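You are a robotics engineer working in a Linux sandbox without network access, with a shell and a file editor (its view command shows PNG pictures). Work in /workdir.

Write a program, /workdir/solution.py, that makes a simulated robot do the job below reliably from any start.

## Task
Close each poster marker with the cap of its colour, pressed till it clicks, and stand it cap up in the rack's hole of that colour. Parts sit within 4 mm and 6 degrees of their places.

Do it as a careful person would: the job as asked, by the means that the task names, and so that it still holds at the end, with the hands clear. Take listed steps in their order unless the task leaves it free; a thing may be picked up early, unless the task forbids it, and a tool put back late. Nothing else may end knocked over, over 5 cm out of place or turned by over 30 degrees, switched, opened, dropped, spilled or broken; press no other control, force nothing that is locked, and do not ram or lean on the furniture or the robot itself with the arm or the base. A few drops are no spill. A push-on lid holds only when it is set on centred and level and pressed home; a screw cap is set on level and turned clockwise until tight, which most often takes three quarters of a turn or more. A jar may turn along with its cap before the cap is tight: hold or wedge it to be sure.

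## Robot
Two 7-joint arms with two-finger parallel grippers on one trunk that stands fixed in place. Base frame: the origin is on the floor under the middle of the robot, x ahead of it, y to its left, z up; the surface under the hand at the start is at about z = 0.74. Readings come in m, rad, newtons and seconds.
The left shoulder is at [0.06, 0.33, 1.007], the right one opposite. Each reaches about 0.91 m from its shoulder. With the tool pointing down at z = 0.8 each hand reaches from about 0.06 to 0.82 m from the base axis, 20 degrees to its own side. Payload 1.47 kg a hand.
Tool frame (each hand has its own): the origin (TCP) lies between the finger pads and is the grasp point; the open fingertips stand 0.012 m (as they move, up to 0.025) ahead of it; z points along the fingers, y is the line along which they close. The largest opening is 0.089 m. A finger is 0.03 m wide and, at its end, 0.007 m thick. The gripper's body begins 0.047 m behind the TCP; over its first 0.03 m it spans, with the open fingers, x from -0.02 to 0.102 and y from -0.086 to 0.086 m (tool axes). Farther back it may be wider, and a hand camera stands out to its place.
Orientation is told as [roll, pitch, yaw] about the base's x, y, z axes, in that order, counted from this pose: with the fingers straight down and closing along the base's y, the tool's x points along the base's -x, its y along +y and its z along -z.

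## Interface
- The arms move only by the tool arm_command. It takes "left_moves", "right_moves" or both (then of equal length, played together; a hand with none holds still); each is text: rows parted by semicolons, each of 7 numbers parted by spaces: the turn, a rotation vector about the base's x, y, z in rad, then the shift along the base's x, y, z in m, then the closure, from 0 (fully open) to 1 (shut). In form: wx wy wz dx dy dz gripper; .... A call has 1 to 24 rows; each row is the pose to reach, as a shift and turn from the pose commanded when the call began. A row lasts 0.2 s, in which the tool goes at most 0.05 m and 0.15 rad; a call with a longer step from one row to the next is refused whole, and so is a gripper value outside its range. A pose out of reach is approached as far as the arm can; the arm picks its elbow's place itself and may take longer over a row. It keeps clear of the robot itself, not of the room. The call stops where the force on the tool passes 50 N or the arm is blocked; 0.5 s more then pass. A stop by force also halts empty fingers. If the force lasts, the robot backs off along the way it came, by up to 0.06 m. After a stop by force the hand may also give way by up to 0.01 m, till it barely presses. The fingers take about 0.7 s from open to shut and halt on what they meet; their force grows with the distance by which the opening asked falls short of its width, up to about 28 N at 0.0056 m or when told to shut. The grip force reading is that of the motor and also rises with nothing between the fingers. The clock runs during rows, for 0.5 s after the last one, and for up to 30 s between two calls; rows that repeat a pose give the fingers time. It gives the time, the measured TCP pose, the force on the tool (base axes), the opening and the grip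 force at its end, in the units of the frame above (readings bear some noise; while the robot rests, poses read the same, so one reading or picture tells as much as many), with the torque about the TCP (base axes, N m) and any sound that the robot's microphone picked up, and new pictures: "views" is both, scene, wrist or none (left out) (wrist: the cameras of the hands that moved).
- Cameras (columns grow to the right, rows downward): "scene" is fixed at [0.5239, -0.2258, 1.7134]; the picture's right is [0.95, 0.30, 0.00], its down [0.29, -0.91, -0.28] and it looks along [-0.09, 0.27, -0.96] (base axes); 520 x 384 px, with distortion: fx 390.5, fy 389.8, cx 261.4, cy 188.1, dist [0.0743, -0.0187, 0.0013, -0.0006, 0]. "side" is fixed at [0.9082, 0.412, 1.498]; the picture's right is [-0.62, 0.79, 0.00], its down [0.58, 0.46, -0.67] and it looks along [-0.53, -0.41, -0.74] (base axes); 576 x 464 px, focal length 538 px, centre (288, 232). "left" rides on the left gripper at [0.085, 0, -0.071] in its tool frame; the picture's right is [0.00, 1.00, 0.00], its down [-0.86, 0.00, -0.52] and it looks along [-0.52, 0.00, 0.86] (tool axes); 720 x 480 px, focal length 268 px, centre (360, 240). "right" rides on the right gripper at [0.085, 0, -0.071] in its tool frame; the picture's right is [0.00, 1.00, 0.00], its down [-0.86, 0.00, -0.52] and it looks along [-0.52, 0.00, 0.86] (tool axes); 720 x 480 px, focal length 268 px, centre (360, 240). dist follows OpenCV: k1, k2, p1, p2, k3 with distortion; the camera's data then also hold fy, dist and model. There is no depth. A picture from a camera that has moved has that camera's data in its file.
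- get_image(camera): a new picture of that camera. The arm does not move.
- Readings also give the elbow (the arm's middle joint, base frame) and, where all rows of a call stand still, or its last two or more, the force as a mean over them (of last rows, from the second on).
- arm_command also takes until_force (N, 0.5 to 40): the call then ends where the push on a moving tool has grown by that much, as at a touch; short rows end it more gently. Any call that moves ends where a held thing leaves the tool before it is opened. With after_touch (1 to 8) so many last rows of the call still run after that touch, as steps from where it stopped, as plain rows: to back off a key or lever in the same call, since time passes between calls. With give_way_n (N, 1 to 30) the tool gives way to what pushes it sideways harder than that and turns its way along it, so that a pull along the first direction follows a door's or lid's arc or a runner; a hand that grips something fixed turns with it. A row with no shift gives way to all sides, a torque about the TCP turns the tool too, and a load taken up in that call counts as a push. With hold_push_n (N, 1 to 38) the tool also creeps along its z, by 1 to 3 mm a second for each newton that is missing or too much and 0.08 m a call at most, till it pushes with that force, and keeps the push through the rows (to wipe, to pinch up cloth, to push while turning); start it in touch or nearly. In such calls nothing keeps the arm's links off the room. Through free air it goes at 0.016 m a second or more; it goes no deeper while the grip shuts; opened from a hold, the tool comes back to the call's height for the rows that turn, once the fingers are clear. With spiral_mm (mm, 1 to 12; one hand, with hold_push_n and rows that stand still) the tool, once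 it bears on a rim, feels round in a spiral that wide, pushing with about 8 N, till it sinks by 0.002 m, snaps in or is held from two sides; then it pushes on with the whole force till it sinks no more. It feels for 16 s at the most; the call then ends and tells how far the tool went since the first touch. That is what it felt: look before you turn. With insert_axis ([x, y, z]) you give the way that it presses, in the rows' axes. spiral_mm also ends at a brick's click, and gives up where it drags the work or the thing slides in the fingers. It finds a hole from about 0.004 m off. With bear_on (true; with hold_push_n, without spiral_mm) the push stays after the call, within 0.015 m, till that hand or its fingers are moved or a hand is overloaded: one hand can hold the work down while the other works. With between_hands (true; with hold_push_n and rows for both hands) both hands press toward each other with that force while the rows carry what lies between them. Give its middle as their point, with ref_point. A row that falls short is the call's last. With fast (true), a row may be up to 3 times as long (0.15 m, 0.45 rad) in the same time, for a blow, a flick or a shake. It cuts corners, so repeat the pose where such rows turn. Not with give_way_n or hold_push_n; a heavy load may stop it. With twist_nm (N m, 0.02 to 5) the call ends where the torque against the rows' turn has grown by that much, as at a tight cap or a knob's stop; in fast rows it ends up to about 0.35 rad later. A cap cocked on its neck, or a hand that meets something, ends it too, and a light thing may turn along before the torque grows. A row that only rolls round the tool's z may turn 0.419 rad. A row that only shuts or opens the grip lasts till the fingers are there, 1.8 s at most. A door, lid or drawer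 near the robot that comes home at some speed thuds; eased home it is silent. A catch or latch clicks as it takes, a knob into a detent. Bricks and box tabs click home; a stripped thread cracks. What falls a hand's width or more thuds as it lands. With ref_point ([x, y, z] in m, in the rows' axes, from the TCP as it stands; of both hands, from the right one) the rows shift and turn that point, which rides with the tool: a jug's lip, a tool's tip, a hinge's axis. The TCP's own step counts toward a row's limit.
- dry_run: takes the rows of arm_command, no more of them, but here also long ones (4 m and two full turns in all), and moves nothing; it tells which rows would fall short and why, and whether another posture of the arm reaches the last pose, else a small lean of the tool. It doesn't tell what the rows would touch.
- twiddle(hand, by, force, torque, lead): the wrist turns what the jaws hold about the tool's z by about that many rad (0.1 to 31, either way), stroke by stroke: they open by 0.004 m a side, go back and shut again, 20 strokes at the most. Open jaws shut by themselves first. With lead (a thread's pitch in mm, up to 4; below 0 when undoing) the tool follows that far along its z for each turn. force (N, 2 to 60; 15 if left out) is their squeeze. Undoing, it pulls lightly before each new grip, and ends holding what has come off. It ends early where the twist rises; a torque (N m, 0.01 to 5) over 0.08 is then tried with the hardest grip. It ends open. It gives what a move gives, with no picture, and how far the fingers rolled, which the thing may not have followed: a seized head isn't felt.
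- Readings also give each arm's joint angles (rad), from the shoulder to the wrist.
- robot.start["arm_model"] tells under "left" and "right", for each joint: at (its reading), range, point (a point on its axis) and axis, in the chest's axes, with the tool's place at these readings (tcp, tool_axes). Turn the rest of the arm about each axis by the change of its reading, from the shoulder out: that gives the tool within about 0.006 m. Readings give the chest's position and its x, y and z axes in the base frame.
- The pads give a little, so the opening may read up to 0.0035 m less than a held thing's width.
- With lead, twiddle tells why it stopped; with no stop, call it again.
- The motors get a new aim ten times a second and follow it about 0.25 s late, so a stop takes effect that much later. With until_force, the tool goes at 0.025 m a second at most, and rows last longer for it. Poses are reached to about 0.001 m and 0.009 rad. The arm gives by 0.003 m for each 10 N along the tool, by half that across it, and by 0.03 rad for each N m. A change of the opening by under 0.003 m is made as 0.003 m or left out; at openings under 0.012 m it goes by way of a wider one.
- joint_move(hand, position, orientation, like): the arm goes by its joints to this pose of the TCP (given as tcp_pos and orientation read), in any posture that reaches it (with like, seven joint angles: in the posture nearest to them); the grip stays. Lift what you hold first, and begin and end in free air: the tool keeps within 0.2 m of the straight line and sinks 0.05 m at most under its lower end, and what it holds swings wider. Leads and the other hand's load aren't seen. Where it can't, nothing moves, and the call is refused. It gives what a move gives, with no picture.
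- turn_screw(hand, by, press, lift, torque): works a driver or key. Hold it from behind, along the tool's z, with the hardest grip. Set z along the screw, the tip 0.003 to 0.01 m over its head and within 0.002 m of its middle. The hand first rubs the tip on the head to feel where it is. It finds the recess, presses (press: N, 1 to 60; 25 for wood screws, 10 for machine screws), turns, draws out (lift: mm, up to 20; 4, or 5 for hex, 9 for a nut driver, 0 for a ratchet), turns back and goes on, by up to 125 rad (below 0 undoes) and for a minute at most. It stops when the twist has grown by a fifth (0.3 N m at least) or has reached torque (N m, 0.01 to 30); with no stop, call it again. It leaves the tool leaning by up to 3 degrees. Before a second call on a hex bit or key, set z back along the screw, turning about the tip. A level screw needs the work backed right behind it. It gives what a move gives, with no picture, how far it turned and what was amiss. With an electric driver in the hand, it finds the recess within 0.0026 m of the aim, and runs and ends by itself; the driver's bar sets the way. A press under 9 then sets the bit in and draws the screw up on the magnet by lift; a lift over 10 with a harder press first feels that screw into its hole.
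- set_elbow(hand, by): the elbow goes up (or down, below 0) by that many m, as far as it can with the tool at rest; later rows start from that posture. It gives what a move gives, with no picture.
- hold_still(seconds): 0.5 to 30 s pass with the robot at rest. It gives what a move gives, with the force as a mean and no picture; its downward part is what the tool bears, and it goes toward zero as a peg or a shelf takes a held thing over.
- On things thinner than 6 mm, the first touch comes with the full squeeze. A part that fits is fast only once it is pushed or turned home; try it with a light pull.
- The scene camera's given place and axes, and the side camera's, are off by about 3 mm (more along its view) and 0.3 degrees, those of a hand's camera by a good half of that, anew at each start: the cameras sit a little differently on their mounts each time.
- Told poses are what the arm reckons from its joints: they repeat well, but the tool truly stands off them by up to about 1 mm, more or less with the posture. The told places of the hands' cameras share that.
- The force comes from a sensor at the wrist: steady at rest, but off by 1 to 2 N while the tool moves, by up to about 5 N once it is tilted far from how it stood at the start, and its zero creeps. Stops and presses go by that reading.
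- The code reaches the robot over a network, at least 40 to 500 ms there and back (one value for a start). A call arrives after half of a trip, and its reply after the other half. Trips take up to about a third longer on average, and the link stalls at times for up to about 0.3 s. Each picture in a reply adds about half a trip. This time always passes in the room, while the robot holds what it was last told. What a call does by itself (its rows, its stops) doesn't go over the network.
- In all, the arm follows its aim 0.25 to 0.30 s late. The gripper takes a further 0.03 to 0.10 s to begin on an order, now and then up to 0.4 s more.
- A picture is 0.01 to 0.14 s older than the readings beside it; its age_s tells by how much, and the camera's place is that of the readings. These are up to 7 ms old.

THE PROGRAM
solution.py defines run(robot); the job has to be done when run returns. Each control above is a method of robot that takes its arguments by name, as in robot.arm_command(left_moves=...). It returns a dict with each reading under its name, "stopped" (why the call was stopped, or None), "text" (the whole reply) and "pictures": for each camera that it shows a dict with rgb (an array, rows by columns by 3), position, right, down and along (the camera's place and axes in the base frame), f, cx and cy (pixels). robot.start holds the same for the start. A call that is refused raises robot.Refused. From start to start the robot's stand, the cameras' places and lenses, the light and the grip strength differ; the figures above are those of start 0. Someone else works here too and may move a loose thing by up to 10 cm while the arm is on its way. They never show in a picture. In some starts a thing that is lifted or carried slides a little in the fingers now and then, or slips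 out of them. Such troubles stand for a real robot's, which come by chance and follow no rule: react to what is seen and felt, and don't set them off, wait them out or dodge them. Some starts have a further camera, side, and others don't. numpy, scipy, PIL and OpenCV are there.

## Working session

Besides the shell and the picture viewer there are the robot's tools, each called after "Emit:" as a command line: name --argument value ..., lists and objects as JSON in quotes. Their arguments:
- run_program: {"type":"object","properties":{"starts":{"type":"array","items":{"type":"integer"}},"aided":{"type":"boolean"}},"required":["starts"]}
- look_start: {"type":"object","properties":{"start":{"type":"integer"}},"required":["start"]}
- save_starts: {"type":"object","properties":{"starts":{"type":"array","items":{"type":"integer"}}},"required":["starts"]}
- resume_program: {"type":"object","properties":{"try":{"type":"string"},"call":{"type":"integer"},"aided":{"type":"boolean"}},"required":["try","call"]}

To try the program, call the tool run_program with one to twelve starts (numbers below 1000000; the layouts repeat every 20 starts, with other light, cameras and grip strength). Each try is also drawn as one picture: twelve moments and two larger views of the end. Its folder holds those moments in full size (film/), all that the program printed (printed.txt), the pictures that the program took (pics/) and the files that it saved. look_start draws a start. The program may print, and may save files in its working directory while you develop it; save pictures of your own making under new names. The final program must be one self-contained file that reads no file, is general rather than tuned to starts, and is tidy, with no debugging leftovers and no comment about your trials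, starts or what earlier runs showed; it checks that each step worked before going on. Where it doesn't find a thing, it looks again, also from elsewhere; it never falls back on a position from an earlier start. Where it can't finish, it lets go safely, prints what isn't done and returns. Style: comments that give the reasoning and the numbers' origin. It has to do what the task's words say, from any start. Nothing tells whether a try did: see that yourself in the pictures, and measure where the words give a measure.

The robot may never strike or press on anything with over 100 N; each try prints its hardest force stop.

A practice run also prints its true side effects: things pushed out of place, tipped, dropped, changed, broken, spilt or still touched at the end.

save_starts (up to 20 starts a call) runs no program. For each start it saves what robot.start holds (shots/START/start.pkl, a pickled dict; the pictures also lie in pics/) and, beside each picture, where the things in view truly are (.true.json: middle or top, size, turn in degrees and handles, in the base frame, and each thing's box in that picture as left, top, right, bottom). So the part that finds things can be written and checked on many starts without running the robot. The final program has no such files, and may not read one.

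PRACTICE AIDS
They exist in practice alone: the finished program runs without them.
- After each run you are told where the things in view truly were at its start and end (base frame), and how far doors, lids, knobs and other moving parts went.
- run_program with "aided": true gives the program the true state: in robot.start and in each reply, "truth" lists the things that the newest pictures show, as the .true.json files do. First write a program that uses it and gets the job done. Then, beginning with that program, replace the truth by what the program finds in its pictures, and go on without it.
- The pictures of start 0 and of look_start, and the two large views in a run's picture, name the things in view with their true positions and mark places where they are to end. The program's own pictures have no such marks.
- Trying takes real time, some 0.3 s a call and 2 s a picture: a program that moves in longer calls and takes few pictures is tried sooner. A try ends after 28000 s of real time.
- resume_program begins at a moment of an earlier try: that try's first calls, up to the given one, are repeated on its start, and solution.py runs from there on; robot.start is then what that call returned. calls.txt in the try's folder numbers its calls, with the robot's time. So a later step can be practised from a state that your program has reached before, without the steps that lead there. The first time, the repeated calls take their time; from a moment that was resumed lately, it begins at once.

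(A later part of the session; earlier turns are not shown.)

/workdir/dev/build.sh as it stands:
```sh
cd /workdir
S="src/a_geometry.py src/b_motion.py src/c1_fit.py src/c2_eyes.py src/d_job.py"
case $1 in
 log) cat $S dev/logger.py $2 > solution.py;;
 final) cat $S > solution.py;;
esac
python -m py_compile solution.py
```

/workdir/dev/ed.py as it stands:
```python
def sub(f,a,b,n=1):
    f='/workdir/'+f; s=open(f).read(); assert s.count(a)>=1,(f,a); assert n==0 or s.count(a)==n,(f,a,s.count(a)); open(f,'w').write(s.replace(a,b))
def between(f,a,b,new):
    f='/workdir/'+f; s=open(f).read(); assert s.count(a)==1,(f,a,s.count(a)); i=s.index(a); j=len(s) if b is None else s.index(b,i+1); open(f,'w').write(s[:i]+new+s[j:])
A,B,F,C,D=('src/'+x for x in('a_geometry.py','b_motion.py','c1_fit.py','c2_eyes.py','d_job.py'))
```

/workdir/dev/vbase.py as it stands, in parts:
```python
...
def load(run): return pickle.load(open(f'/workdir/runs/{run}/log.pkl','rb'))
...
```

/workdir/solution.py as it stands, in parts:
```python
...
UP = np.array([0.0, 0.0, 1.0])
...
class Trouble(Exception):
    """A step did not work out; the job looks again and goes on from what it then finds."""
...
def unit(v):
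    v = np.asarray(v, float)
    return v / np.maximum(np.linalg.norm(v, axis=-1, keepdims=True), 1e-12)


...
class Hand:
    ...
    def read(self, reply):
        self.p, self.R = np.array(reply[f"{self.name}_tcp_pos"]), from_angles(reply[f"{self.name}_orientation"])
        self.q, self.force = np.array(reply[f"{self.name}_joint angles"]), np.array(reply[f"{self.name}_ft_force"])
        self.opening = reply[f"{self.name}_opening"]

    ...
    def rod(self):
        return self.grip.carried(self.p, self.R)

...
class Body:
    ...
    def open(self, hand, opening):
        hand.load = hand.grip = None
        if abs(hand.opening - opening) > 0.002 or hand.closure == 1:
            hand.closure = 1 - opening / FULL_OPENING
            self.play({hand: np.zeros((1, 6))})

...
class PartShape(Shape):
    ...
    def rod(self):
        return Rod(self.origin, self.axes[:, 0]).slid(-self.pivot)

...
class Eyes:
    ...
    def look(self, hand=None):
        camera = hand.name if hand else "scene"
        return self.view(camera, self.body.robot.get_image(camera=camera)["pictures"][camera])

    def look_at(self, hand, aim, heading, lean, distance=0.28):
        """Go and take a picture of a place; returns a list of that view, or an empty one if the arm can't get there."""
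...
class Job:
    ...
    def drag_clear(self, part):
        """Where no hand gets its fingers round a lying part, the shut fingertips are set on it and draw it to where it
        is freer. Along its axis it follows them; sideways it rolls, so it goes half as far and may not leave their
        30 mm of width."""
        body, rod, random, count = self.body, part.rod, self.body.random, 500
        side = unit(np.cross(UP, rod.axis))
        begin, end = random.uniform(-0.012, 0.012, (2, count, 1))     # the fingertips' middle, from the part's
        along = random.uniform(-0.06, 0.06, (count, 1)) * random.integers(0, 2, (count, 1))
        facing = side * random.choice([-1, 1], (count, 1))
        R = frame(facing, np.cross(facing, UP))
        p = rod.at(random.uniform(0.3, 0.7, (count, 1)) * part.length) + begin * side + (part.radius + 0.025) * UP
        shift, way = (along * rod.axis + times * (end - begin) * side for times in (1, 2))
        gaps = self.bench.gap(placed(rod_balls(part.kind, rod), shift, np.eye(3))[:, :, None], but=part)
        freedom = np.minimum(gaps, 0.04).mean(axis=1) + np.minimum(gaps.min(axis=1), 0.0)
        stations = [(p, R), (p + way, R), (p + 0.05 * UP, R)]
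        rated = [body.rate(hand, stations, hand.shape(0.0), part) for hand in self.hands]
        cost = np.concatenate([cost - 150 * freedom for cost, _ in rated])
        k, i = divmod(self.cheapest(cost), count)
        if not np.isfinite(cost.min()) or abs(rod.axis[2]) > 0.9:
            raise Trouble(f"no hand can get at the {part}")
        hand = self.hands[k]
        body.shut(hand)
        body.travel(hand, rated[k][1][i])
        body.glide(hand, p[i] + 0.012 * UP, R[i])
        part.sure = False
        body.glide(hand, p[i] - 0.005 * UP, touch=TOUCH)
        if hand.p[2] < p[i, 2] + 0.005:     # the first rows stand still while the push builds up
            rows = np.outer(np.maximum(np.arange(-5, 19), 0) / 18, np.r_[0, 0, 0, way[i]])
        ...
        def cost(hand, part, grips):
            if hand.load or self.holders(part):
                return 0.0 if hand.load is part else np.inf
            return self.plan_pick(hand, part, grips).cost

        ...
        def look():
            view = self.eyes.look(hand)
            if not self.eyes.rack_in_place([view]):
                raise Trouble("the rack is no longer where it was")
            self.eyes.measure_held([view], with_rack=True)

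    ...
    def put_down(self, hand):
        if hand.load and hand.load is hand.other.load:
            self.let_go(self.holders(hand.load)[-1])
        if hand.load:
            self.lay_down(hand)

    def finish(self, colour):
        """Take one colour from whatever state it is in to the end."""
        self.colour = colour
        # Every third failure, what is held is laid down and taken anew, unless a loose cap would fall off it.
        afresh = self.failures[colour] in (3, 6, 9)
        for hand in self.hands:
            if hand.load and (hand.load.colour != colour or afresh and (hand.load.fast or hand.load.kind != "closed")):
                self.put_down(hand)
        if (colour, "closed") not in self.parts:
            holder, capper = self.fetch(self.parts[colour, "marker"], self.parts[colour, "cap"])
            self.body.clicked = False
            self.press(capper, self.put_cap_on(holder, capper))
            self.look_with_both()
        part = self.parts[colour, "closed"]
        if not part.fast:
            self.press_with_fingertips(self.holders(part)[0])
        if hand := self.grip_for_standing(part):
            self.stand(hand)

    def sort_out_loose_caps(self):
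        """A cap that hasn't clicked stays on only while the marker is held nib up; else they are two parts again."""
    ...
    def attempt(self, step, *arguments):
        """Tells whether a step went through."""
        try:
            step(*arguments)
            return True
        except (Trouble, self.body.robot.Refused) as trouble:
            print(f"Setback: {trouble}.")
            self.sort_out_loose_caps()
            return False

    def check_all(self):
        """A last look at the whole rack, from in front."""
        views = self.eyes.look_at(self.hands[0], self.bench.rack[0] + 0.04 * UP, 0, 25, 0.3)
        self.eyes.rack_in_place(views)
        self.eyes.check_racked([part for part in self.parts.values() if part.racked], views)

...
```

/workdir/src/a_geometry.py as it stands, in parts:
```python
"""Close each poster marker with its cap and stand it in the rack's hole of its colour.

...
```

```bash
cd /workdir; for r in 37 38; do grep -E "TROUBLE|SHORT|REFUSED|DROPPING|END|OUT OF|drag|lay_down|SKIP|fingertips|examine|MOVED|snap" runs/021_start$r/notes.txt | sed 's/array//g; s/  */ /g; s/poster marker//' | cut -c1-150; echo; done
```

```text
 103.5 #57 SKIPPING PRESS
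 103.5 #59 press_with_fingertips left
 134.2 #82 arm_command heard snap stopped None
 162.9 #101 DROPPING blue closed marker [0.724 0.003 0.954]
 165.8 #103 TROUBLE the blue closed marker slipped out of the fingers
 189.4 #116 <examine> blue closed marker err [-0.5 0.4 1.1] [ 0. -0. 1.] truth [38.0, 0] lcl 0.07/0.56 lcl 0.15/0.65
 311.4 #190 arm_command heard snap stopped None
 352.5 #216 DROPPING purple closed marker [ 0.767 -0.027 0.939]
 355.4 #218 TROUBLE the purple closed marker slipped out of the fingers
 378.7 #228 <examine> purple closed marker err [0.8 0.2 1. ] [0. 0. 1.] truth [11.0, 0] rcl 0.67/0.68
 426.3 #257 SKIPPING PRESS
 426.3 #259 press_with_fingertips left
 459.4 #285 arm_command heard snap stopped None
 588.3 #366 arm_command heard snap stopped None
 603.4 #378 DROPPING black closed marker [ 0.726 -0.063 0.957]
 606.1 #380 TROUBLE the black closed marker slipped out of the fingers
 624.9 #390 <examine> black closed marker err [0. 0.1 0. ] [ 0.004 -0.015 1. ] truth [27.0, 0] rcl 0.12/0.68 rcl 0.10/0.71
 653.6 #403 TROUBLE no free way for the left arm
 658.2 #405 TROUBLE no free way for the left arm
 658.2 #405 lay_down right
 674.4 #414 MOVED black  [0.59, -0.05, 0.763] -> [0.59, -0.047, 0.757] -111.0 90
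 674.4 #414 MOVED black  cap [0.537, -0.029, 0.764] -> [0.537, -0.026, 0.757] -111.0 90
 689.5 #423 <examine> black closed marker err [1.1 0.1 2. ] [-0.934 0.357 0. ] truth [-111.0, 90] rcl 0.29/0.68 rcl 0.17/0.65
 810.3 #493 SKIPPING PRESS
 810.3 #495 press_with_fingertips right
 839.9 #518 arm_command heard snap stopped None
 873.5 #539 DROPPING yellow closed marker [0.774 0.089 0.944]
 958.1 #598 arm_command heard snap stopped None
1074.0 #672 SKIPPING PRESS
1074.0 #674 press_with_fingertips right
1102.1 #696 arm_command heard snap stopped None
1132.1 #714 DROPPING red closed marker [0.728 0.169 0.957]
1134.8 #716 TROUBLE the red closed marker slipped out of the fingers
1144.6 #722 <examine> red closed marker err [0.1 1.1 1. ] [0. 0. 1.] truth [134.0, 0] lcl 0.13/0.68 lcl 0.11/0.59
1225.1 #768 END cpu 123 {'red': 1, 'orange': 0, 'yellow': 0, 'green': 0, 'blue': 1, 'purple': 1, 'black': 3}

 100.2 #56 SKIPPING PRESS
 100.2 #58 press_with_fingertips left
 130.6 #83 arm_command heard snap stopped None
 157.9 #102 DROPPING blue closed marker [0.626 0.015 0.955]
 160.9 #104 TROUBLE the blue closed marker slipped out of the fingers
 179.8 #116 <examine> blue closed marker err [-1.4 1.9 0.1] [0. 0. 1.] truth [168.0, 0] lcl 0.07/0.56 lcl 0.09/0.56
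 279.6 #185 arm_command heard snap stopped None
 319.6 #211 DROPPING purple closed marker [ 0.679 -0.029 0.943]
 336.8 #224 MOVED purple  cap [0.681, -0.026, 0.883] -> [0.685, -0.025, 0.882] -133.0 0
 374.6 #246 REFUSED joint_move it found no way there; nothing moved [([ 0.436, 0.059, 0.038, 2.363, 0.265, 0.124, -0.155]), ([ 0.459, 0.112, -0.185, 1
 398.1 #258 SKIPPING PRESS
 398.1 #260 press_with_fingertips left
 427.0 #284 arm_command heard snap stopped None
 537.9 #358 arm_command heard snap stopped None
 553.7 #371 DROPPING black closed marker [ 0.633 -0.064 0.958]
 556.4 #373 TROUBLE the black closed marker slipped out of the fingers
 573.5 #382 <examine> black closed marker err [-0.3 -0.1 0.1] [ 0. -0. 1.] truth [176.0, 0] rcl 0.15/0.67 rcl 0.11/0.56
 677.6 #445 SKIPPING PRESS
 677.6 #447 press_with_fingertips right
 698.1 #463 arm_command heard snap stopped None
 736.4 #488 DROPPING yellow closed marker [0.674 0.099 0.942]
 810.3 #541 arm_command heard snap stopped None
 901.2 #605 SKIPPING PRESS
 901.2 #607 press_with_fingertips right
 927.9 #629 arm_command heard snap stopped None
 956.0 #648 DROPPING red closed marker [0.626 0.164 0.955]
 958.8 #650 TROUBLE the red closed marker slipped out of the fingers
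 975.2 #659 <examine> red closed marker err [-0.8 2.5 0.1] [ 0. -0. 1.] truth [171.0, 0] lcl 0.14/0.67 lcl 0.12/0.56
1022.9 #690 END cpu 116 {'red': 1, 'orange': 0, 'yellow': 0, 'green': 0, 'blue': 1, 'purple': 0, 'black': 1}
```

```bash
cd /workdir; cat > /tmp/e.py <<'EOF'
exec(open('/workdir/dev/ed.py').read())
sub(D,'''        body, rod, random, count = self.body, part.rod, self.body.random, 500
        side = unit(np.cross(UP, rod.axis))
''','''        body, rod, random, count = self.body, part.rod, self.body.random, 500
        if abs(rod.axis[2]) > 0.9:
            raise Trouble(f"no hand can get at the standing {part}")
        side = unit(np.cross(UP, rod.axis))
''')
sub(D,'''        if not np.isfinite(cost.min()) or abs(rod.axis[2]) > 0.9:
''','''        if not np.isfinite(cost.min()):
''')
sub(D,'''                self.put_down(hand)
        if (colour, "closed") not in self.parts:
''','''                self.put_down(hand)
        self.sort_out_loose_caps()
        if (colour, "closed") not in self.parts:
''')
sub(D,'''        views = self.eyes.look_at(self.hands[0], self.bench.rack[0] + 0.04 * UP, 0, 25, 0.3)
''','''        views = self.eyes.look_at(self.hands[0], self.bench.rack[0] + 0.04 * UP, 0, 25, 0.3) or [self.eyes.look()]
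''')
sub(D,'''        """Tells whether a step went through."""
''','''        """Tells whether a step went through. A degenerate fit ends in a ValueError, which is one more setback."""
''')
sub(D,'''        except (Trouble, self.body.robot.Refused) as trouble:
''','''        except (Trouble, self.body.robot.Refused, ValueError) as trouble:
''')
EOF
python /tmp/e.py; sh dev/build.sh final; wc solution.py; awk 'length>120' solution.py; grep -n -i -E "open\(|import|truth|start [0-9]|trial|debug" solution.py | grep -v "body.open\|def open" ; cp solution.py /tmp/final_a.py
```

```text
  1880  13422 106346 solution.py
11:from collections import namedtuple
13:import cv2
14:import numpy as np
15:from scipy.optimize import linear_sum_assignment
16:from scipy.spatial.transform import Rotation
```

Emit:
run_program --starts '[141,242,343,444,545,646,747,848,949,1050]'

```text
start 141: the program ran to its end; ended at 944 s after 635 calls; force stops 0; side effects: none; picture: runs/022_start141/film.png
truly, at the start (base frame, m): red poster marker middle [0.644, -0.369, 0.757], turned 90.0 degrees; orange poster marker middle [0.644, 0.106, 0.757], turned 90.0 degrees; yellow poster marker middle [0.644, -0.269, 0.757], turned 90.0 degrees; green poster marker middle [0.644, 0.198, 0.757], turned 90.0 degrees; blue poster marker middle [0.644, 0.06, 0.757], turned 90.0 degrees; purple poster marker middle [0.626, -0.319, 0.757], turned 90.0 degrees; black poster marker middle [0.626, 0.152, 0.757], turned 90.0 degrees; red poster marker cap middle [0.59, -0.064, 0.766], turned 90.0 degrees; orange poster marker cap middle [0.645, -0.172, 0.766], turned 90.0 degrees; yellow poster marker cap middle [0.645, -0.028, 0.766], turned 90.0 degrees; green poster marker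 cap middle [0.59, -0.136, 0.766], turned 90.0 degrees; blue poster marker cap middle [0.59, -0.208, 0.766], turned 90.0 degrees; purple poster marker cap middle [0.59, 0.008, 0.766], turned 90.0 degrees; black poster marker cap middle [0.645, -0.1, 0.766], turned 90.0 degrees; marker work board middle [0.69, -0.1, 0.746], turned -90.0 degrees
truly, at the end (base frame, m): red poster marker middle [0.785, 0.014, 0.825], turned -4.0 degrees; orange poster marker middle [0.784, -0.025, 0.825], turned -168.0 degrees; yellow poster marker middle [0.785, -0.063, 0.825], turned 172.0 degrees; green poster marker middle [0.785, -0.1, 0.825], turned 161.0 degrees; blue poster marker middle [0.784, -0.139, 0.825], turned 159.0 degrees; purple poster marker middle [0.784, -0.176, 0.825], turned 2.0 degrees; black poster marker middle [0.784, -0.214, 0.825], turned -179.0 degrees; red poster marker cap middle [0.785, 0.014, 0.882], turned 45.0 degrees; orange poster marker cap middle [0.784, -0.025, 0.882], turned 111.0 degrees; yellow poster marker cap middle [0.785, -0.063, 0.882], turned 74.0 degrees; green poster marker cap middle [0.785, -0.1, 0.882], turned 145.0 degrees; blue poster marker cap middle [0.784, -0.139, 0.882], turned 109.0 degrees; purple poster marker cap middle [0.784, -0.176, 0.882], turned 125.0 degrees; black poster marker cap middle [0.784, -0.214, 0.882], turned 125.0 degrees
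Setback: the orange cap slipped out of the fingers.
All markers are closed and stand in the rack.

start 242: the program ran to its end; ended at 783 s after 562 calls; force stops 0; side effects: none; picture: runs/022_start242/film.png
truly, at the start (base frame, m): red poster marker middle [0.644, -0.169, 0.757], turned 90.0 degrees; orange poster marker middle [0.644, 0.306, 0.757], turned 90.0 degrees; yellow poster marker middle [0.644, -0.069, 0.757], turned 90.0 degrees; green poster marker middle [0.644, 0.398, 0.757], turned 90.0 degrees; blue poster marker middle [0.644, 0.26, 0.757], turned 90.0 degrees; purple poster marker middle [0.626, -0.119, 0.757], turned 90.0 degrees; black poster marker middle [0.626, 0.352, 0.757], turned 90.0 degrees; red poster marker cap middle [0.59, 0.136, 0.766], turned 90.0 degrees; orange poster marker cap middle [0.645, 0.028, 0.766], turned 90.0 degrees; yellow poster marker cap middle [0.645, 0.172, 0.766], turned 90.0 degrees; green poster marker cap middle [0.59, 0.064, 0.766], turned 90.0 degrees; blue poster marker cap middle [0.59, -0.008, 0.766], turned 90.0 degrees; purple poster marker cap middle [0.59, 0.208, 0.766], turned 90.0 degrees; black poster marker cap middle [0.645, 0.1, 0.766], turned 90.0 degrees; marker work board middle [0.69, 0.1, 0.746], turned -90.0 degrees; marker rack middle [0.778, 0.1, 0.772], turned -90.0 degrees
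truly, at the end (base frame, m): red poster marker middle [0.785, 0.214, 0.825], turned 179.0 degrees; orange poster marker middle [0.784, 0.177, 0.825], turned -1.0 degrees; yellow poster marker middle [0.784, 0.138, 0.825], turned 122.0 degrees; green poster marker middle [0.784, 0.1, 0.825], turned -8.0 degrees; blue poster marker middle [0.784, 0.063, 0.825], turned -6.0 degrees; purple poster marker middle [0.785, 0.025, 0.825], turned -28.0 degrees; black poster marker middle [0.784, -0.013, 0.825], turned -176.0 degrees; red poster marker cap middle [0.785, 0.214, 0.882], turned 54.0 degrees; orange poster marker cap middle [0.784, 0.177, 0.882], turned 55.0 degrees; yellow poster marker cap middle [0.784, 0.138, 0.882], turned 175.0 degrees; green poster marker cap middle [0.784, 0.1, 0.882], turned 106.0 degrees; blue poster marker cap middle [0.784, 0.063, 0.882], turned 120.0 degrees; purple poster marker cap middle [0.785, 0.025, 0.882], turned 169.0 degrees; black poster marker cap middle [0.784, -0.013, 0.882], turned 120.0 degrees
All markers are closed and stand in the rack.

start 343: the program ran to its end; ended at 849 s after 593 calls; force stops 0; side effects: none; picture: runs/022_start343/film.png
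truly, at the start (base frame, m): red poster marker middle [0.594, -0.219, 0.757], turned 90.0 degrees; orange poster marker middle [0.594, 0.256, 0.757], turned 90.0 degrees; yellow poster marker middle [0.594, -0.119, 0.757], turned 90.0 degrees; green poster marker middle [0.594, 0.348, 0.757], turned 90.0 degrees; blue poster marker middle [0.594, 0.21, 0.757], turned 90.0 degrees; purple poster marker middle [0.576, -0.169, 0.757], turned 90.0 degrees; black poster marker middle [0.576, 0.302, 0.757], turned 90.0 degrees; red poster marker cap middle [0.54, 0.086, 0.766], turned 90.0 degrees; orange poster marker cap middle [0.595, -0.022, 0.766], turned 90.0 degrees; yellow poster marker cap middle [0.595, 0.122, 0.766], turned 90.0 degrees; green poster marker cap middle [0.54, 0.014, 0.766], turned 90.0 degrees; blue poster marker cap middle [0.54, -0.058, 0.766], turned 90.0 degrees; purple poster marker cap middle [0.54, 0.158, 0.766], turned 90.0 degrees; black poster marker cap middle [0.595, 0.05, 0.766], turned 90.0 degrees; marker work board middle [0.64, 0.05, 0.746], turned -90.0 degrees
truly, at the end (base frame, m): red poster marker middle [0.734, 0.166, 0.825], turned 79.0 degrees; orange poster marker middle [0.734, 0.128, 0.825], turned -12.0 degrees; yellow poster marker middle [0.734, 0.089, 0.825], turned 129.0 degrees; green poster marker middle [0.734, 0.051, 0.825], turned -6.0 degrees; blue poster marker middle [0.734, 0.013, 0.825], turned 45.0 degrees; purple poster marker middle [0.734, -0.025, 0.825], turned -167.0 degrees; black poster marker middle [0.734, -0.064, 0.825], turned -171.0 degrees; red poster marker cap middle [0.734, 0.166, 0.882], turned 60.0 degrees; orange poster marker cap middle [0.734, 0.128, 0.882], turned 61.0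 degrees; yellow poster marker cap middle [0.734, 0.089, 0.882], turned -175.0 degrees; green poster marker cap middle [0.734, 0.051, 0.882], turned 30.0 degrees; blue poster marker cap middle [0.734, 0.013, 0.882], turned -85.0 degrees; purple poster marker cap middle [0.734, -0.025, 0.882], turned -5.0 degrees; black poster marker cap middle [0.734, -0.064, 0.882], turned 91.0 degrees
All markers are closed and stand in the rack.

start 444: the program ran to its end; ended at 675 s after 493 calls; force stops 0; side effects: none; picture: runs/022_start444/film.png
truly, at the start (base frame, m): red poster marker middle [0.544, -0.319, 0.757], turned 90.0 degrees; orange poster marker middle [0.544, 0.156, 0.757], turned 90.0 degrees; yellow poster marker middle [0.544, -0.219, 0.757], turned 90.0 degrees; green poster marker middle [0.544, 0.248, 0.757], turned 90.0 degrees; blue poster marker middle [0.544, 0.11, 0.757], turned 90.0 degrees; purple poster marker middle [0.526, -0.269, 0.757], turned 90.0 degrees; black poster marker middle [0.526, 0.202, 0.757], turned 90.0 degrees; red poster marker cap middle [0.49, -0.014, 0.766], turned 90.0 degrees; orange poster marker cap middle [0.545, -0.122, 0.766], turned 90.0 degrees; yellow poster marker cap middle [0.545, 0.022, 0.766], turned 90.0 degrees; green poster marker cap middle [0.49, -0.086, 0.766], turned 90.0 degrees; blue poster marker cap middle [0.49, -0.158, 0.766], turned 90.0 degrees; purple poster marker cap middle [0.49, 0.058, 0.766], turned 90.0 degrees; black poster marker cap middle [0.545, -0.05, 0.766], turned 90.0 degrees; marker work board middle [0.59, -0.05, 0.746], turned -90.0 degrees; marker rack middle [0.678, -0.05, 0.772], turned -90.0 degrees
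truly, at the end (base frame, m): red poster marker middle [0.684, 0.064, 0.825], turned 72.0 degrees; orange poster marker middle [0.685, 0.026, 0.825], turned -8.0 degrees; yellow poster marker middle [0.685, -0.012, 0.825], turned 2.0 degrees; green poster marker middle [0.685, -0.05, 0.825], turned 172.0 degrees; blue poster marker middle [0.685, -0.088, 0.825], turned -21.0 degrees; purple poster marker middle [0.684, -0.127, 0.825], turned 1.0 degrees; black poster marker middle [0.685, -0.163, 0.825], turned -129.0 degrees; red poster marker cap middle [0.684, 0.064, 0.882], turned 35.0 degrees; orange poster marker cap middle [0.685, 0.026, 0.882], turned 103.0 degrees; yellow poster marker cap middle [0.685, -0.012, 0.882], turned 71.0 degrees; green poster marker cap middle [0.685, -0.05, 0.882], turned -165.0 degrees; blue poster marker cap middle [0.685, -0.088, 0.882], turned 96.0 degrees; purple poster marker cap middle [0.684, -0.127, 0.882], turned 64.0 degrees; black poster marker cap middle [0.685, -0.163, 0.882], turned 28.0 degrees
All markers are closed and stand in the rack.

start 545: the program ran to its end; ended at 725 s after 564 calls; force stops 0; side effects: none; picture: runs/022_start545/film.png
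truly, at the start (base frame, m): red poster marker middle [0.544, -0.219, 0.757], turned 90.0 degrees; orange poster marker middle [0.544, 0.256, 0.757], turned 90.0 degrees; yellow poster marker middle [0.544, -0.119, 0.757], turned 90.0 degrees; green poster marker middle [0.544, 0.348, 0.757], turned 90.0 degrees; blue poster marker middle [0.544, 0.21, 0.757], turned 90.0 degrees; purple poster marker middle [0.526, -0.169, 0.757], turned 90.0 degrees; black poster marker middle [0.526, 0.302, 0.757], turned 90.0 degrees; red poster marker cap middle [0.49, 0.086, 0.766], turned 90.0 degrees; orange poster marker cap middle [0.545, -0.022, 0.766], turned 90.0 degrees; yellow poster marker cap middle [0.545, 0.122, 0.766], turned 90.0 degrees; green poster marker cap middle [0.49, 0.014, 0.766], turned 90.0 degrees; blue poster marker cap middle [0.49, -0.058, 0.766], turned 90.0 degrees; purple poster marker cap middle [0.49, 0.158, 0.766], turned 90.0 degrees; black poster marker cap middle [0.545, 0.05, 0.766], turned 90.0 degrees; marker work board middle [0.59, 0.05, 0.746], turned -90.0 degrees; marker rack middle [0.678, 0.05, 0.772], turned -90.0 degrees
truly, at the end (base frame, m): red poster marker middle [0.684, 0.165, 0.825], turned 71.0 degrees; orange poster marker middle [0.684, 0.127, 0.825], turned 0.0 degrees; yellow poster marker middle [0.684, 0.088, 0.825], turned 103.0 degrees; green poster marker middle [0.684, 0.051, 0.825], turned -6.0 degrees; blue poster marker middle [0.684, 0.012, 0.825], turned 161.0 degrees; purple poster marker middle [0.684, -0.025, 0.825], turned -175.0 degrees; black poster marker middle [0.684, -0.064, 0.825], turned -64.0 degrees; red poster marker cap middle [0.684, 0.165, 0.882], turned 19.0 degrees; orange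 poster marker cap middle [0.684, 0.127, 0.882], turned 45.0 degrees; yellow poster marker cap middle [0.684, 0.088, 0.882], turned 81.0 degrees; green poster marker cap middle [0.684, 0.051, 0.882], turned 60.0 degrees; blue poster marker cap middle [0.684, 0.012, 0.882], turned -145.0 degrees; purple poster marker cap middle [0.684, -0.025, 0.882], turned -60.0 degrees; black poster marker cap middle [0.684, -0.064, 0.882], turned 20.0 degrees
All markers are closed and stand in the rack.

start 646: the program ran to its end; ended at 860 s after 588 calls; force stops 0; side effects: none; picture: runs/022_start646/film.png
truly, at the start (base frame, m): red poster marker middle [0.644, -0.219, 0.757], turned 90.0 degrees; orange poster marker middle [0.644, 0.256, 0.757], turned 90.0 degrees; yellow poster marker middle [0.644, -0.119, 0.757], turned 90.0 degrees; green poster marker middle [0.644, 0.348, 0.757], turned 90.0 degrees; blue poster marker middle [0.644, 0.21, 0.757], turned 90.0 degrees; purple poster marker middle [0.626, -0.169, 0.757], turned 90.0 degrees; black poster marker middle [0.626, 0.302, 0.757], turned 90.0 degrees; red poster marker cap middle [0.59, 0.086, 0.766], turned 90.0 degrees; orange poster marker cap middle [0.645, -0.022, 0.766], turned 90.0 degrees; yellow poster marker cap middle [0.645, 0.122, 0.766], turned 90.0 degrees; green poster marker cap middle [0.59, 0.014, 0.766], turned 90.0 degrees; blue poster marker cap middle [0.59, -0.058, 0.766], turned 90.0 degrees; purple poster marker cap middle [0.59, 0.158, 0.766], turned 90.0 degrees; black poster marker cap middle [0.645, 0.05, 0.766], turned 90.0 degrees
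truly, at the end (base frame, m): red poster marker middle [0.785, 0.164, 0.825], turned -71.0 degrees; orange poster marker middle [0.784, 0.126, 0.825], turned -12.0 degrees; yellow poster marker middle [0.784, 0.089, 0.825], turned 131.0 degrees; green poster marker middle [0.784, 0.051, 0.825], turned -7.0 degrees; blue poster marker middle [0.784, 0.013, 0.825], turned 175.0 degrees; purple poster marker middle [0.784, -0.026, 0.825], turned -165.0 degrees; black poster marker middle [0.784, -0.064, 0.825], turned 38.0 degrees; red poster marker cap middle [0.785, 0.164, 0.882], turned -135.0 degrees; orange poster marker cap middle [0.784, 0.126, 0.882], turned 61.0 degrees; yellow poster marker cap middle [0.784, 0.089, 0.882], turned 124.0 degrees; green poster marker cap middle [0.784, 0.051, 0.882], turned -90.0 degrees; blue poster marker cap middle [0.784, 0.013, 0.882], turned 164.0 degrees; purple poster marker cap middle [0.784, -0.026, 0.882], turned -110.0 degrees; black poster marker cap middle [0.784, -0.064, 0.882], turned 119.0 degrees
All markers are closed and stand in the rack.

start 747: the program ran to its end; ended at 762 s after 539 calls; force stops 0; side effects: none; picture: runs/022_start747/film.png
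truly, at the start (base frame, m): red poster marker middle [0.544, -0.269, 0.757], turned 90.0 degrees; orange poster marker middle [0.544, 0.206, 0.757], turned 90.0 degrees; yellow poster marker middle [0.544, -0.169, 0.757], turned 90.0 degrees; green poster marker middle [0.544, 0.298, 0.757], turned 90.0 degrees; blue poster marker middle [0.544, 0.16, 0.757], turned 90.0 degrees; purple poster marker middle [0.526, -0.219, 0.757], turned 90.0 degrees; black poster marker middle [0.526, 0.252, 0.757], turned 90.0 degrees; red poster marker cap middle [0.49, 0.036, 0.766], turned 90.0 degrees; orange poster marker cap middle [0.545, -0.072, 0.766], turned 90.0 degrees; yellow poster marker cap middle [0.545, 0.072, 0.766], turned 90.0 degrees; green poster marker cap middle [0.49, -0.036, 0.766], turned 90.0 degrees; blue poster marker cap middle [0.49, -0.108, 0.766], turned 90.0 degrees; purple poster marker cap middle [0.49, 0.108, 0.766], turned 90.0 degrees; black poster marker cap middle [0.545, 0.0, 0.766], turned 90.0 degrees; marker work board middle [0.59, 0.0, 0.746], turned -90.0 degrees
truly, at the end (base frame, m): red poster marker middle [0.684, 0.114, 0.825], turned 78.0 degrees; orange poster marker middle [0.684, 0.076, 0.825], turned -8.0 degrees; yellow poster marker middle [0.684, 0.038, 0.825], turned -86.0 degrees; green poster marker middle [0.684, 0.0, 0.825], turned 165.0 degrees; blue poster marker middle [0.684, -0.038, 0.825], turned 173.0 degrees; purple poster marker middle [0.684, -0.076, 0.825], turned 10.0 degrees; black poster marker middle [0.684, -0.114, 0.825], turned -8.0 degrees; red poster marker cap middle [0.684, 0.114, 0.882], turned 44.0 degrees; orange poster marker cap middle [0.684, 0.076, 0.882], turned 106.0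 degrees; yellow poster marker cap middle [0.684, 0.038, 0.882], turned -154.0 degrees; green poster marker cap middle [0.684, 0.0, 0.882], turned -145.0 degrees; blue poster marker cap middle [0.684, -0.038, 0.882], turned -151.0 degrees; purple poster marker cap middle [0.684, -0.076, 0.882], turned -166.0 degrees; black poster marker cap middle [0.684, -0.114, 0.882], turned 129.0 degrees
All markers are closed and stand in the rack.

start 848: the program ran to its end; ended at 967 s after 626 calls; force stops 0; side effects: none; picture: runs/022_start848/film.png
truly, at the start (base frame, m): red poster marker middle [0.644, -0.369, 0.757], turned 90.0 degrees; orange poster marker middle [0.644, 0.106, 0.757], turned 90.0 degrees; yellow poster marker middle [0.644, -0.269, 0.757], turned 90.0 degrees; green poster marker middle [0.644, 0.198, 0.757], turned 90.0 degrees; blue poster marker middle [0.644, 0.06, 0.757], turned 90.0 degrees; purple poster marker middle [0.626, -0.319, 0.757], turned 90.0 degrees; black poster marker middle [0.626, 0.152, 0.757], turned 90.0 degrees; red poster marker cap middle [0.59, -0.064, 0.766], turned 90.0 degrees; orange poster marker cap middle [0.645, -0.172, 0.766], turned 90.0 degrees; yellow poster marker cap middle [0.645, -0.028, 0.766], turned 90.0 degrees; green poster marker cap middle [0.59, -0.136, 0.766], turned 90.0 degrees; blue poster marker cap middle [0.59, -0.208, 0.766], turned 90.0 degrees; purple poster marker cap middle [0.59, 0.008, 0.766], turned 90.0 degrees; black poster marker cap middle [0.645, -0.1, 0.766], turned 90.0 degrees; marker work board middle [0.69, -0.1, 0.746], turned -90.0 degrees
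truly, at the end (base frame, m): red poster marker middle [0.784, 0.014, 0.825], turned 176.0 degrees; orange poster marker middle [0.784, -0.023, 0.825], turned 45.0 degrees; yellow poster marker middle [0.784, -0.062, 0.825], turned -177.0 degrees; green poster marker middle [0.784, -0.099, 0.825], turned 162.0 degrees; blue poster marker middle [0.785, -0.137, 0.825], turned -19.0 degrees; purple poster marker middle [0.785, -0.176, 0.825], turned -101.0 degrees; black poster marker middle [0.785, -0.214, 0.825], turned 51.0 degrees; red poster marker cap middle [0.784, 0.014, 0.882], turned 45.0 degrees; orange poster marker cap middle [0.784, -0.023, 0.882], turned 5.0 degrees; yellow poster marker cap middle [0.784, -0.062, 0.882], turned 145.0 degrees; green poster marker cap middle [0.784, -0.099, 0.882], turned 129.0 degrees; blue poster marker cap middle [0.785, -0.137, 0.882], turned 109.0 degrees; purple poster marker cap middle [0.785, -0.176, 0.882], turned 145.0 degrees; black poster marker cap middle [0.785, -0.214, 0.882], turned 70.0 degrees
Setback: the left arm fell short: out of reach.
Setback: no free way for the left arm.
Setback: no free way for the left arm.
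Setback: no free way for the left arm.
Setback: no free way for the left arm.
Setback: no free way for the left arm.
Setback: no free way for the left arm.
Setback: no free way for the left arm.
Setback: no free way for the left arm.
Setback: no free way for the left arm.
Setback: no free way for the left arm.
Setback: no free way for the left arm.
Setback: no free way for the left arm.
Setback: no free way for the left arm.
Setback: no free way for the left arm.
All markers are closed and stand in the rack.

start 949: the program ran to its end; ended at 796 s after 587 calls; force stops 0; side effects: none; picture: runs/022_start949/film.png
truly, at the start (base frame, m): red poster marker middle [0.644, -0.169, 0.757], turned 90.0 degrees; orange poster marker middle [0.644, 0.306, 0.757], turned 90.0 degrees; yellow poster marker middle [0.644, -0.069, 0.757], turned 90.0 degrees; green poster marker middle [0.644, 0.398, 0.757], turned 90.0 degrees; blue poster marker middle [0.644, 0.26, 0.757], turned 90.0 degrees; purple poster marker middle [0.626, -0.119, 0.757], turned 90.0 degrees; black poster marker middle [0.626, 0.352, 0.757], turned 90.0 degrees; red poster marker cap middle [0.59, 0.136, 0.766], turned 90.0 degrees; orange poster marker cap middle [0.645, 0.028, 0.766], turned 90.0 degrees; yellow poster marker cap middle [0.645, 0.172, 0.766], turned 90.0 degrees; green poster marker cap middle [0.59, 0.064, 0.766], turned 90.0 degrees; blue poster marker cap middle [0.59, -0.008, 0.766], turned 90.0 degrees; purple poster marker cap middle [0.59, 0.208, 0.766], turned 90.0 degrees; black poster marker cap middle [0.645, 0.1, 0.766], turned 90.0 degrees; marker work board middle [0.69, 0.1, 0.746], turned -90.0 degrees; marker rack middle [0.778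, 0.1, 0.772], turned -90.0 degrees
truly, at the end (base frame, m): red poster marker middle [0.784, 0.215, 0.825], turned 140.0 degrees; orange poster marker middle [0.783, 0.176, 0.825], turned -3.0 degrees; yellow poster marker middle [0.784, 0.139, 0.825], turned 131.0 degrees; green poster marker middle [0.784, 0.101, 0.825], turned 1.0 degrees; blue poster marker middle [0.784, 0.062, 0.825], turned -8.0 degrees; purple poster marker middle [0.784, 0.024, 0.825], turned 6.0 degrees; black poster marker middle [0.785, -0.014, 0.825], turned -175.0 degrees; red poster marker cap middle [0.784, 0.215, 0.882], turned -165.0 degrees; orange poster marker cap middle [0.783, 0.176, 0.882], turned 71.0 degrees; yellow poster marker cap middle [0.784, 0.139, 0.882], turned -175.0 degrees; green poster marker cap middle [0.784, 0.101, 0.882], turned 116.0 degrees; blue poster marker cap middle [0.784, 0.062, 0.882], turned 120.0 degrees; purple poster marker cap middle [0.784, 0.024, 0.882], turned -150.0 degrees; black poster marker cap middle [0.785, -0.014, 0.882], turned 120.0 degrees
All markers are closed and stand in the rack.

start 1050: the program ran to its end; ended at 798 s after 584 calls; force stops 0; side effects: none; picture: runs/022_start1050/film.png
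truly, at the start (base frame, m): red poster marker middle [0.594, -0.219, 0.757], turned 90.0 degrees; orange poster marker middle [0.594, 0.256, 0.757], turned 90.0 degrees; yellow poster marker middle [0.594, -0.119, 0.757], turned 90.0 degrees; green poster marker middle [0.594, 0.348, 0.757], turned 90.0 degrees; blue poster marker middle [0.594, 0.21, 0.757], turned 90.0 degrees; purple poster marker middle [0.576, -0.169, 0.757], turned 90.0 degrees; black poster marker middle [0.576, 0.302, 0.757], turned 90.0 degrees; red poster marker cap middle [0.54, 0.086, 0.766], turned 90.0 degrees; orange poster marker cap middle [0.595, -0.022, 0.766], turned 90.0 degrees; yellow poster marker cap middle [0.595, 0.122, 0.766], turned 90.0 degrees; green poster marker cap middle [0.54, 0.014, 0.766], turned 90.0 degrees; blue poster marker cap middle [0.54, -0.058, 0.766], turned 90.0 degrees; purple poster marker cap middle [0.54, 0.158, 0.766], turned 90.0 degrees; black poster marker cap middle [0.595, 0.05, 0.766], turned 90.0 degrees; marker work board middle [0.64, 0.05, 0.746], turned -90.0 degrees; marker rack middle [0.728, 0.05, 0.772], turned -90.0 degrees
truly, at the end (base frame, m): red poster marker middle [0.734, 0.165, 0.825], turned 42.0 degrees; orange poster marker middle [0.734, 0.127, 0.825], turned -12.0 degrees; yellow poster marker middle [0.734, 0.088, 0.825], turned -8.0 degrees; green poster marker middle [0.734, 0.051, 0.825], turned -7.0 degrees; blue poster marker middle [0.734, 0.013, 0.825], turned 45.0 degrees; purple poster marker middle [0.734, -0.026, 0.825], turned 4.0 degrees; black poster marker middle [0.733, -0.063, 0.825], turned -122.0 degrees; red poster marker cap middle [0.735, 0.165, 0.882], turned -11.0 degrees; orange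 poster marker cap middle [0.734, 0.127, 0.882], turned 45.0 degrees; yellow poster marker cap middle [0.734, 0.088, 0.882], turned -75.0 degrees; green poster marker cap middle [0.734, 0.051, 0.882], turned 120.0 degrees; blue poster marker cap middle [0.734, 0.013, 0.882], turned -85.0 degrees; purple poster marker cap middle [0.734, -0.026, 0.882], turned 45.0 degrees; black poster marker cap middle [0.733, -0.063, 0.882], turned -41.0 degrees
All markers are closed and stand in the rack.
```

View /workdir/runs/022_start848/film.png

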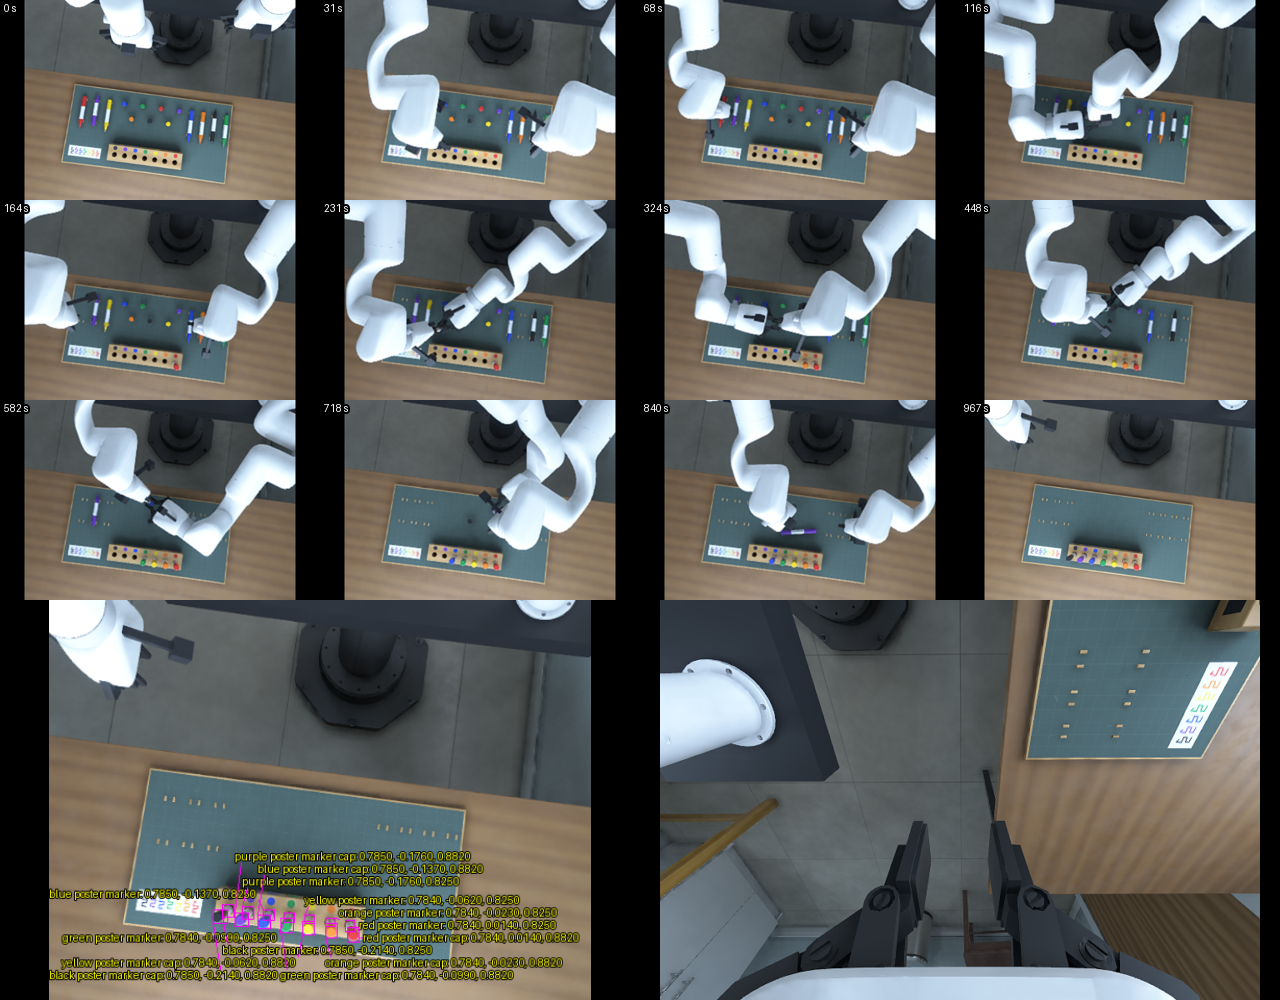

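```bash
cd /workdir; ls runs/022_start848; ls runs/022_start848/pics | wc -l; ls runs/022_start848/pics | tail -4; cat runs/022_start848/printed.txt | head -3; awk '{t=$2; if (NR>1 && (t-p>6)) print prev " -> " $0; p=t; prev=$0}' runs/022_start848/calls.txt | head -40; grep -i -c refus runs/022_start848/calls.txt; cat dev/res.sh dev/x_resume.py
```

```text
calls.txt
film
film.png
pics
printed.txt
solution.py
220
680_left.json
680_left.png
682_left.json
682_left.png
Setback: the left arm fell short: out of reach.
Setback: no free way for the left arm.
Setback: no free way for the left arm.
28 47.1 s get_image -> 29 56.4 s arm_command
507 762.7 s get_image -> 508 794.5 s joint_move
0
sed "s/RUN/$1/; s/CALL/$2/" /workdir/dev/x_resume.py > /tmp/x_res.py; [ -n "$3" ] && cat $3 >> /tmp/x_res.py; sh /workdir/dev/build.sh log /tmp/x_res.py

# ======== development only: take up the state of an earlier try
_d=_pk.load(open('/workdir/runs/RUN/log.pkl','rb')); _e=min(_d['log'],key=lambda e:abs(e['n']-CALL))
_si=_Spy.__init__
def _si2(s,r):
    _si(s,r); s.start={**_d['start'],**_e['reading'],**r.start}
_Spy.__init__=_si2
def _sv(s):
    b=s.bench; b.parts.clear(); b.order=['black','purple','blue','green','yellow','orange','red']; b.floor=_e['floor']; s.mounts=_e['mounts']; b.chocks=np.zeros((1,4))
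    for k,(rod,racked) in _e['parts'].items():
        p=b.parts[k]=Part(*k); p.rod=Rod(*rod) if rod else None; p.racked=racked; p.fast=k[1]=='closed'; p.sure=k[1]!='closed'
    b.set_rack(*_e['rack'])
    for h in s.body.hands:
        if h.name in _e['held']: c,k,g=_e['held'][h.name]; h.load=b.parts[c,k]; h.grip=Rod(*g); h.closure=1.
Eyes.survey=_sv
```

```bash
cd /workdir; sed -n 462,512p runs/022_start848/calls.txt | awk '{printf "%s:%s:%s ", $1,$2,substr($4,1,3)}'; sh dev/build.sh log
```

```text
462:688.9:arm 463:690.0:arm 464:691.1:arm 465:692.3:arm 466:693.4:arm 467:694.5:arm 468:695.7:arm 469:696.8:arm 470:698.0:arm 471:699.1:arm 472:700.3:arm 473:701.4:arm 474:702.5:arm 475:703.7:arm 476:704.8:arm 477:706.0:arm 478:707.1:arm 479:708.2:arm 480:709.4:arm 481:710.5:arm 482:711.7:arm 483:712.8:arm 484:713.0:get 485:713.4:get 486:715.3:arm 487:717.6:arm 488:721.2:joi 489:723.0:joi 490:723.2:get 491:723.6:get 492:725.4:arm 493:727.7:arm 494:729.2:arm 495:730.4:arm 496:732.1:arm 497:735.3:joi 498:737.0:joi 499:742.5:arm 500:742.7:get 501:745.4:arm 502:749.6:joi 503:755.4:arm 504:760.2:arm 505:762.1:joi 506:762.4:get 507:762.7:get 508:794.5:joi 509:796.1:joi 510:797.7:joi 511:799.2:joi 512:800.7:joi 
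```

Emit:
run_program --starts '[848]' --aided true

```text
start 848: the program ran to its end; ended at 887 s after 598 calls; force stops 0; side effects: none; picture: runs/023_start848/film.png
truly, at the start (base frame, m): red poster marker middle [0.644, -0.369, 0.757], turned 90.0 degrees; orange poster marker middle [0.644, 0.106, 0.757], turned 90.0 degrees; yellow poster marker middle [0.644, -0.269, 0.757], turned 90.0 degrees; green poster marker middle [0.644, 0.198, 0.757], turned 90.0 degrees; blue poster marker middle [0.644, 0.06, 0.757], turned 90.0 degrees; purple poster marker middle [0.626, -0.319, 0.757], turned 90.0 degrees; black poster marker middle [0.626, 0.152, 0.757], turned 90.0 degrees; red poster marker cap middle [0.59, -0.064, 0.766], turned 90.0 degrees; orange poster marker cap middle [0.645, -0.172, 0.766], turned 90.0 degrees; yellow poster marker cap middle [0.645, -0.028, 0.766], turned 90.0 degrees; green poster marker cap middle [0.59, -0.136, 0.766], turned 90.0 degrees; blue poster marker cap middle [0.59, -0.208, 0.766], turned 90.0 degrees; purple poster marker cap middle [0.59, 0.008, 0.766], turned 90.0 degrees; black poster marker cap middle [0.645, -0.1, 0.766], turned 90.0 degrees; marker work board middle [0.69, -0.1, 0.746], turned -90.0 degrees
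truly, at the end (base frame, m): red poster marker middle [0.784, 0.015, 0.825], turned 176.0 degrees; orange poster marker middle [0.785, -0.024, 0.825], turned 43.0 degrees; yellow poster marker middle [0.784, -0.062, 0.825], turned 173.0 degrees; green poster marker middle [0.784, -0.099, 0.825], turned 31.0 degrees; blue poster marker middle [0.784, -0.138, 0.825], turned 159.0 degrees; purple poster marker middle [0.785, -0.176, 0.825], turned 1.0 degrees; black poster marker middle [0.785, -0.214, 0.825], turned -177.0 degrees; red poster marker cap middle [0.784, 0.015, 0.882], turned 45.0 degrees; orange poster marker cap middle [0.785, -0.024, 0.882], turned 4.0 degrees; yellow poster marker cap middle [0.784, -0.062, 0.882], turned 134.0 degrees; green poster marker cap middle [0.784, -0.099, 0.882], turned 114.0 degrees; blue poster marker cap middle [0.784, -0.138, 0.882], turned -70.0 degrees; purple poster marker cap middle [0.785, -0.176, 0.882], turned 126.0 degrees; black poster marker cap middle [0.784, -0.214, 0.882], turned 125.0 degrees
All markers are closed and stand in the rack.
```

```bash
cd /workdir; cat > solution.py <<'EOF'
def run(robot):
    s=robot.start
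    for k in ('left_joint angles','right_joint angles','left_tcp_pos','right_tcp_pos','left_opening','right_opening'): print(k,s.get(k))
    print(s.get('text','')[:420].replace('\n','|'))
EOF
python - <<'EOF'
import json,glob
for f in sorted(glob.glob('/workdir/runs/022_start848/pics/5[2-6]*.json')):
    d=json.load(open(f)); print(f[-16:],d.get('position'))
EOF
```

```text
cs/535_left.json [0.5621, -0.0563, 0.9688]
s/536_right.json [0.5365, 0.0593, 0.892]
cs/542_left.json [0.4999, -0.129, 0.9318]
s/543_right.json [0.5373, 0.0589, 0.8919]
cs/553_left.json [0.606, -0.1537, 0.9284]
cs/561_left.json [0.4991, -0.1711, 0.9767]
s/562_right.json [0.5761, 0.0064, 0.9392]
```

Emit:
resume_program --try "runs/022_start848" --call 503

```text
start 848: the program ran to its end; ended at 755 s after 0 calls; force stops 0; side effects: poster purple/cap is still touched; picture: runs/024_start848/film.png
truly, at the start (base frame, m): red poster marker middle [0.644, -0.369, 0.757], turned 90.0 degrees; orange poster marker middle [0.644, 0.106, 0.757], turned 90.0 degrees; yellow poster marker middle [0.644, -0.269, 0.757], turned 90.0 degrees; green poster marker middle [0.644, 0.198, 0.757], turned 90.0 degrees; blue poster marker middle [0.644, 0.06, 0.757], turned 90.0 degrees; purple poster marker middle [0.626, -0.319, 0.757], turned 90.0 degrees; black poster marker middle [0.626, 0.152, 0.757], turned 90.0 degrees; red poster marker cap middle [0.59, -0.064, 0.766], turned 90.0 degrees; orange poster marker cap middle [0.645, -0.172, 0.766], turned 90.0 degrees; yellow poster marker cap middle [0.645, -0.028, 0.766], turned 90.0 degrees; green poster marker cap middle [0.59, -0.136, 0.766], turned 90.0 degrees; blue poster marker cap middle [0.59, -0.208, 0.766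], turned 90.0 degrees; purple poster marker cap middle [0.59, 0.008, 0.766], turned 90.0 degrees; black poster marker cap middle [0.645, -0.1, 0.766], turned 90.0 degrees; marker work board middle [0.69, -0.1, 0.746], turned -90.0 degrees
truly, at the end (base frame, m): red poster marker middle [0.784, 0.014, 0.825], turned 176.0 degrees; orange poster marker middle [0.784, -0.023, 0.825], turned 45.0 degrees; yellow poster marker middle [0.784, -0.062, 0.825], turned -177.0 degrees; green poster marker middle [0.784, -0.099, 0.825], turned 162.0 degrees; blue poster marker middle [0.785, -0.137, 0.825], turned -19.0 degrees; purple poster marker middle [0.658, -0.138, 0.91], turned -165.0 degrees; black poster marker middle [0.626, 0.152, 0.757], turned 90.0 degrees; red poster marker cap middle [0.784, 0.014, 0.882], turned 45.0 degrees; orange poster marker cap middle [0.784, -0.023, 0.882], turned 5.0 degrees; yellow poster marker cap middle [0.784, -0.062, 0.882], turned 145.0 degrees; green poster marker cap middle [0.784, -0.099, 0.882], turned 129.0 degrees; blue poster marker cap middle [0.785, -0.137, 0.882], turned 110.0 degrees; purple poster marker cap middle [0.676, -0.137, 0.964], turned 81.0 degrees; black poster marker cap middle [0.645, -0.099, 0.766], turned 90.0 degrees; marker work board middle [0.69, -0.099, 0.746], turned -90.0 degrees; marker rack middle [0.778, -0.099, 0.772], turned -90.0 degrees
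left_joint angles [0.569, 0.876, 0.433, 0.911, -0.852, 1.155, -1.986]
right_joint angles [1.148, 1.077, -0.082, 1.403, -1.316, 1.623, 2.29]
left_tcp_pos [0.6606, -0.1381, 0.9825]
right_tcp_pos [0.5332, 0.0418, 0.8078]
left_opening 0.0176
right_opening 0.0336
time: 755.0|left_tcp_pos: [0.6606, -0.1381, 0.9825]|left_orientation: [0.016, -0.559, 0.089]|left_ft_force: [-0.4, -0.2, -0.3]|left_moment: [0.05, -0.07, 0.0]|left_opening: 0.0176|left_grip_force: 28.0|left_joint angles: [0.569, 0.876, 0.433, 0.911, -0.852, 1.155, -1.986]|left_elbow: [0.2638, 0.1739, 1.1579]|right_tcp_pos: [0.5332, 0.0418, 0.8078]|right_orientation: [1.344, 1.374, -2.489]|right_ft_force: [0.7, 0.7, -
```

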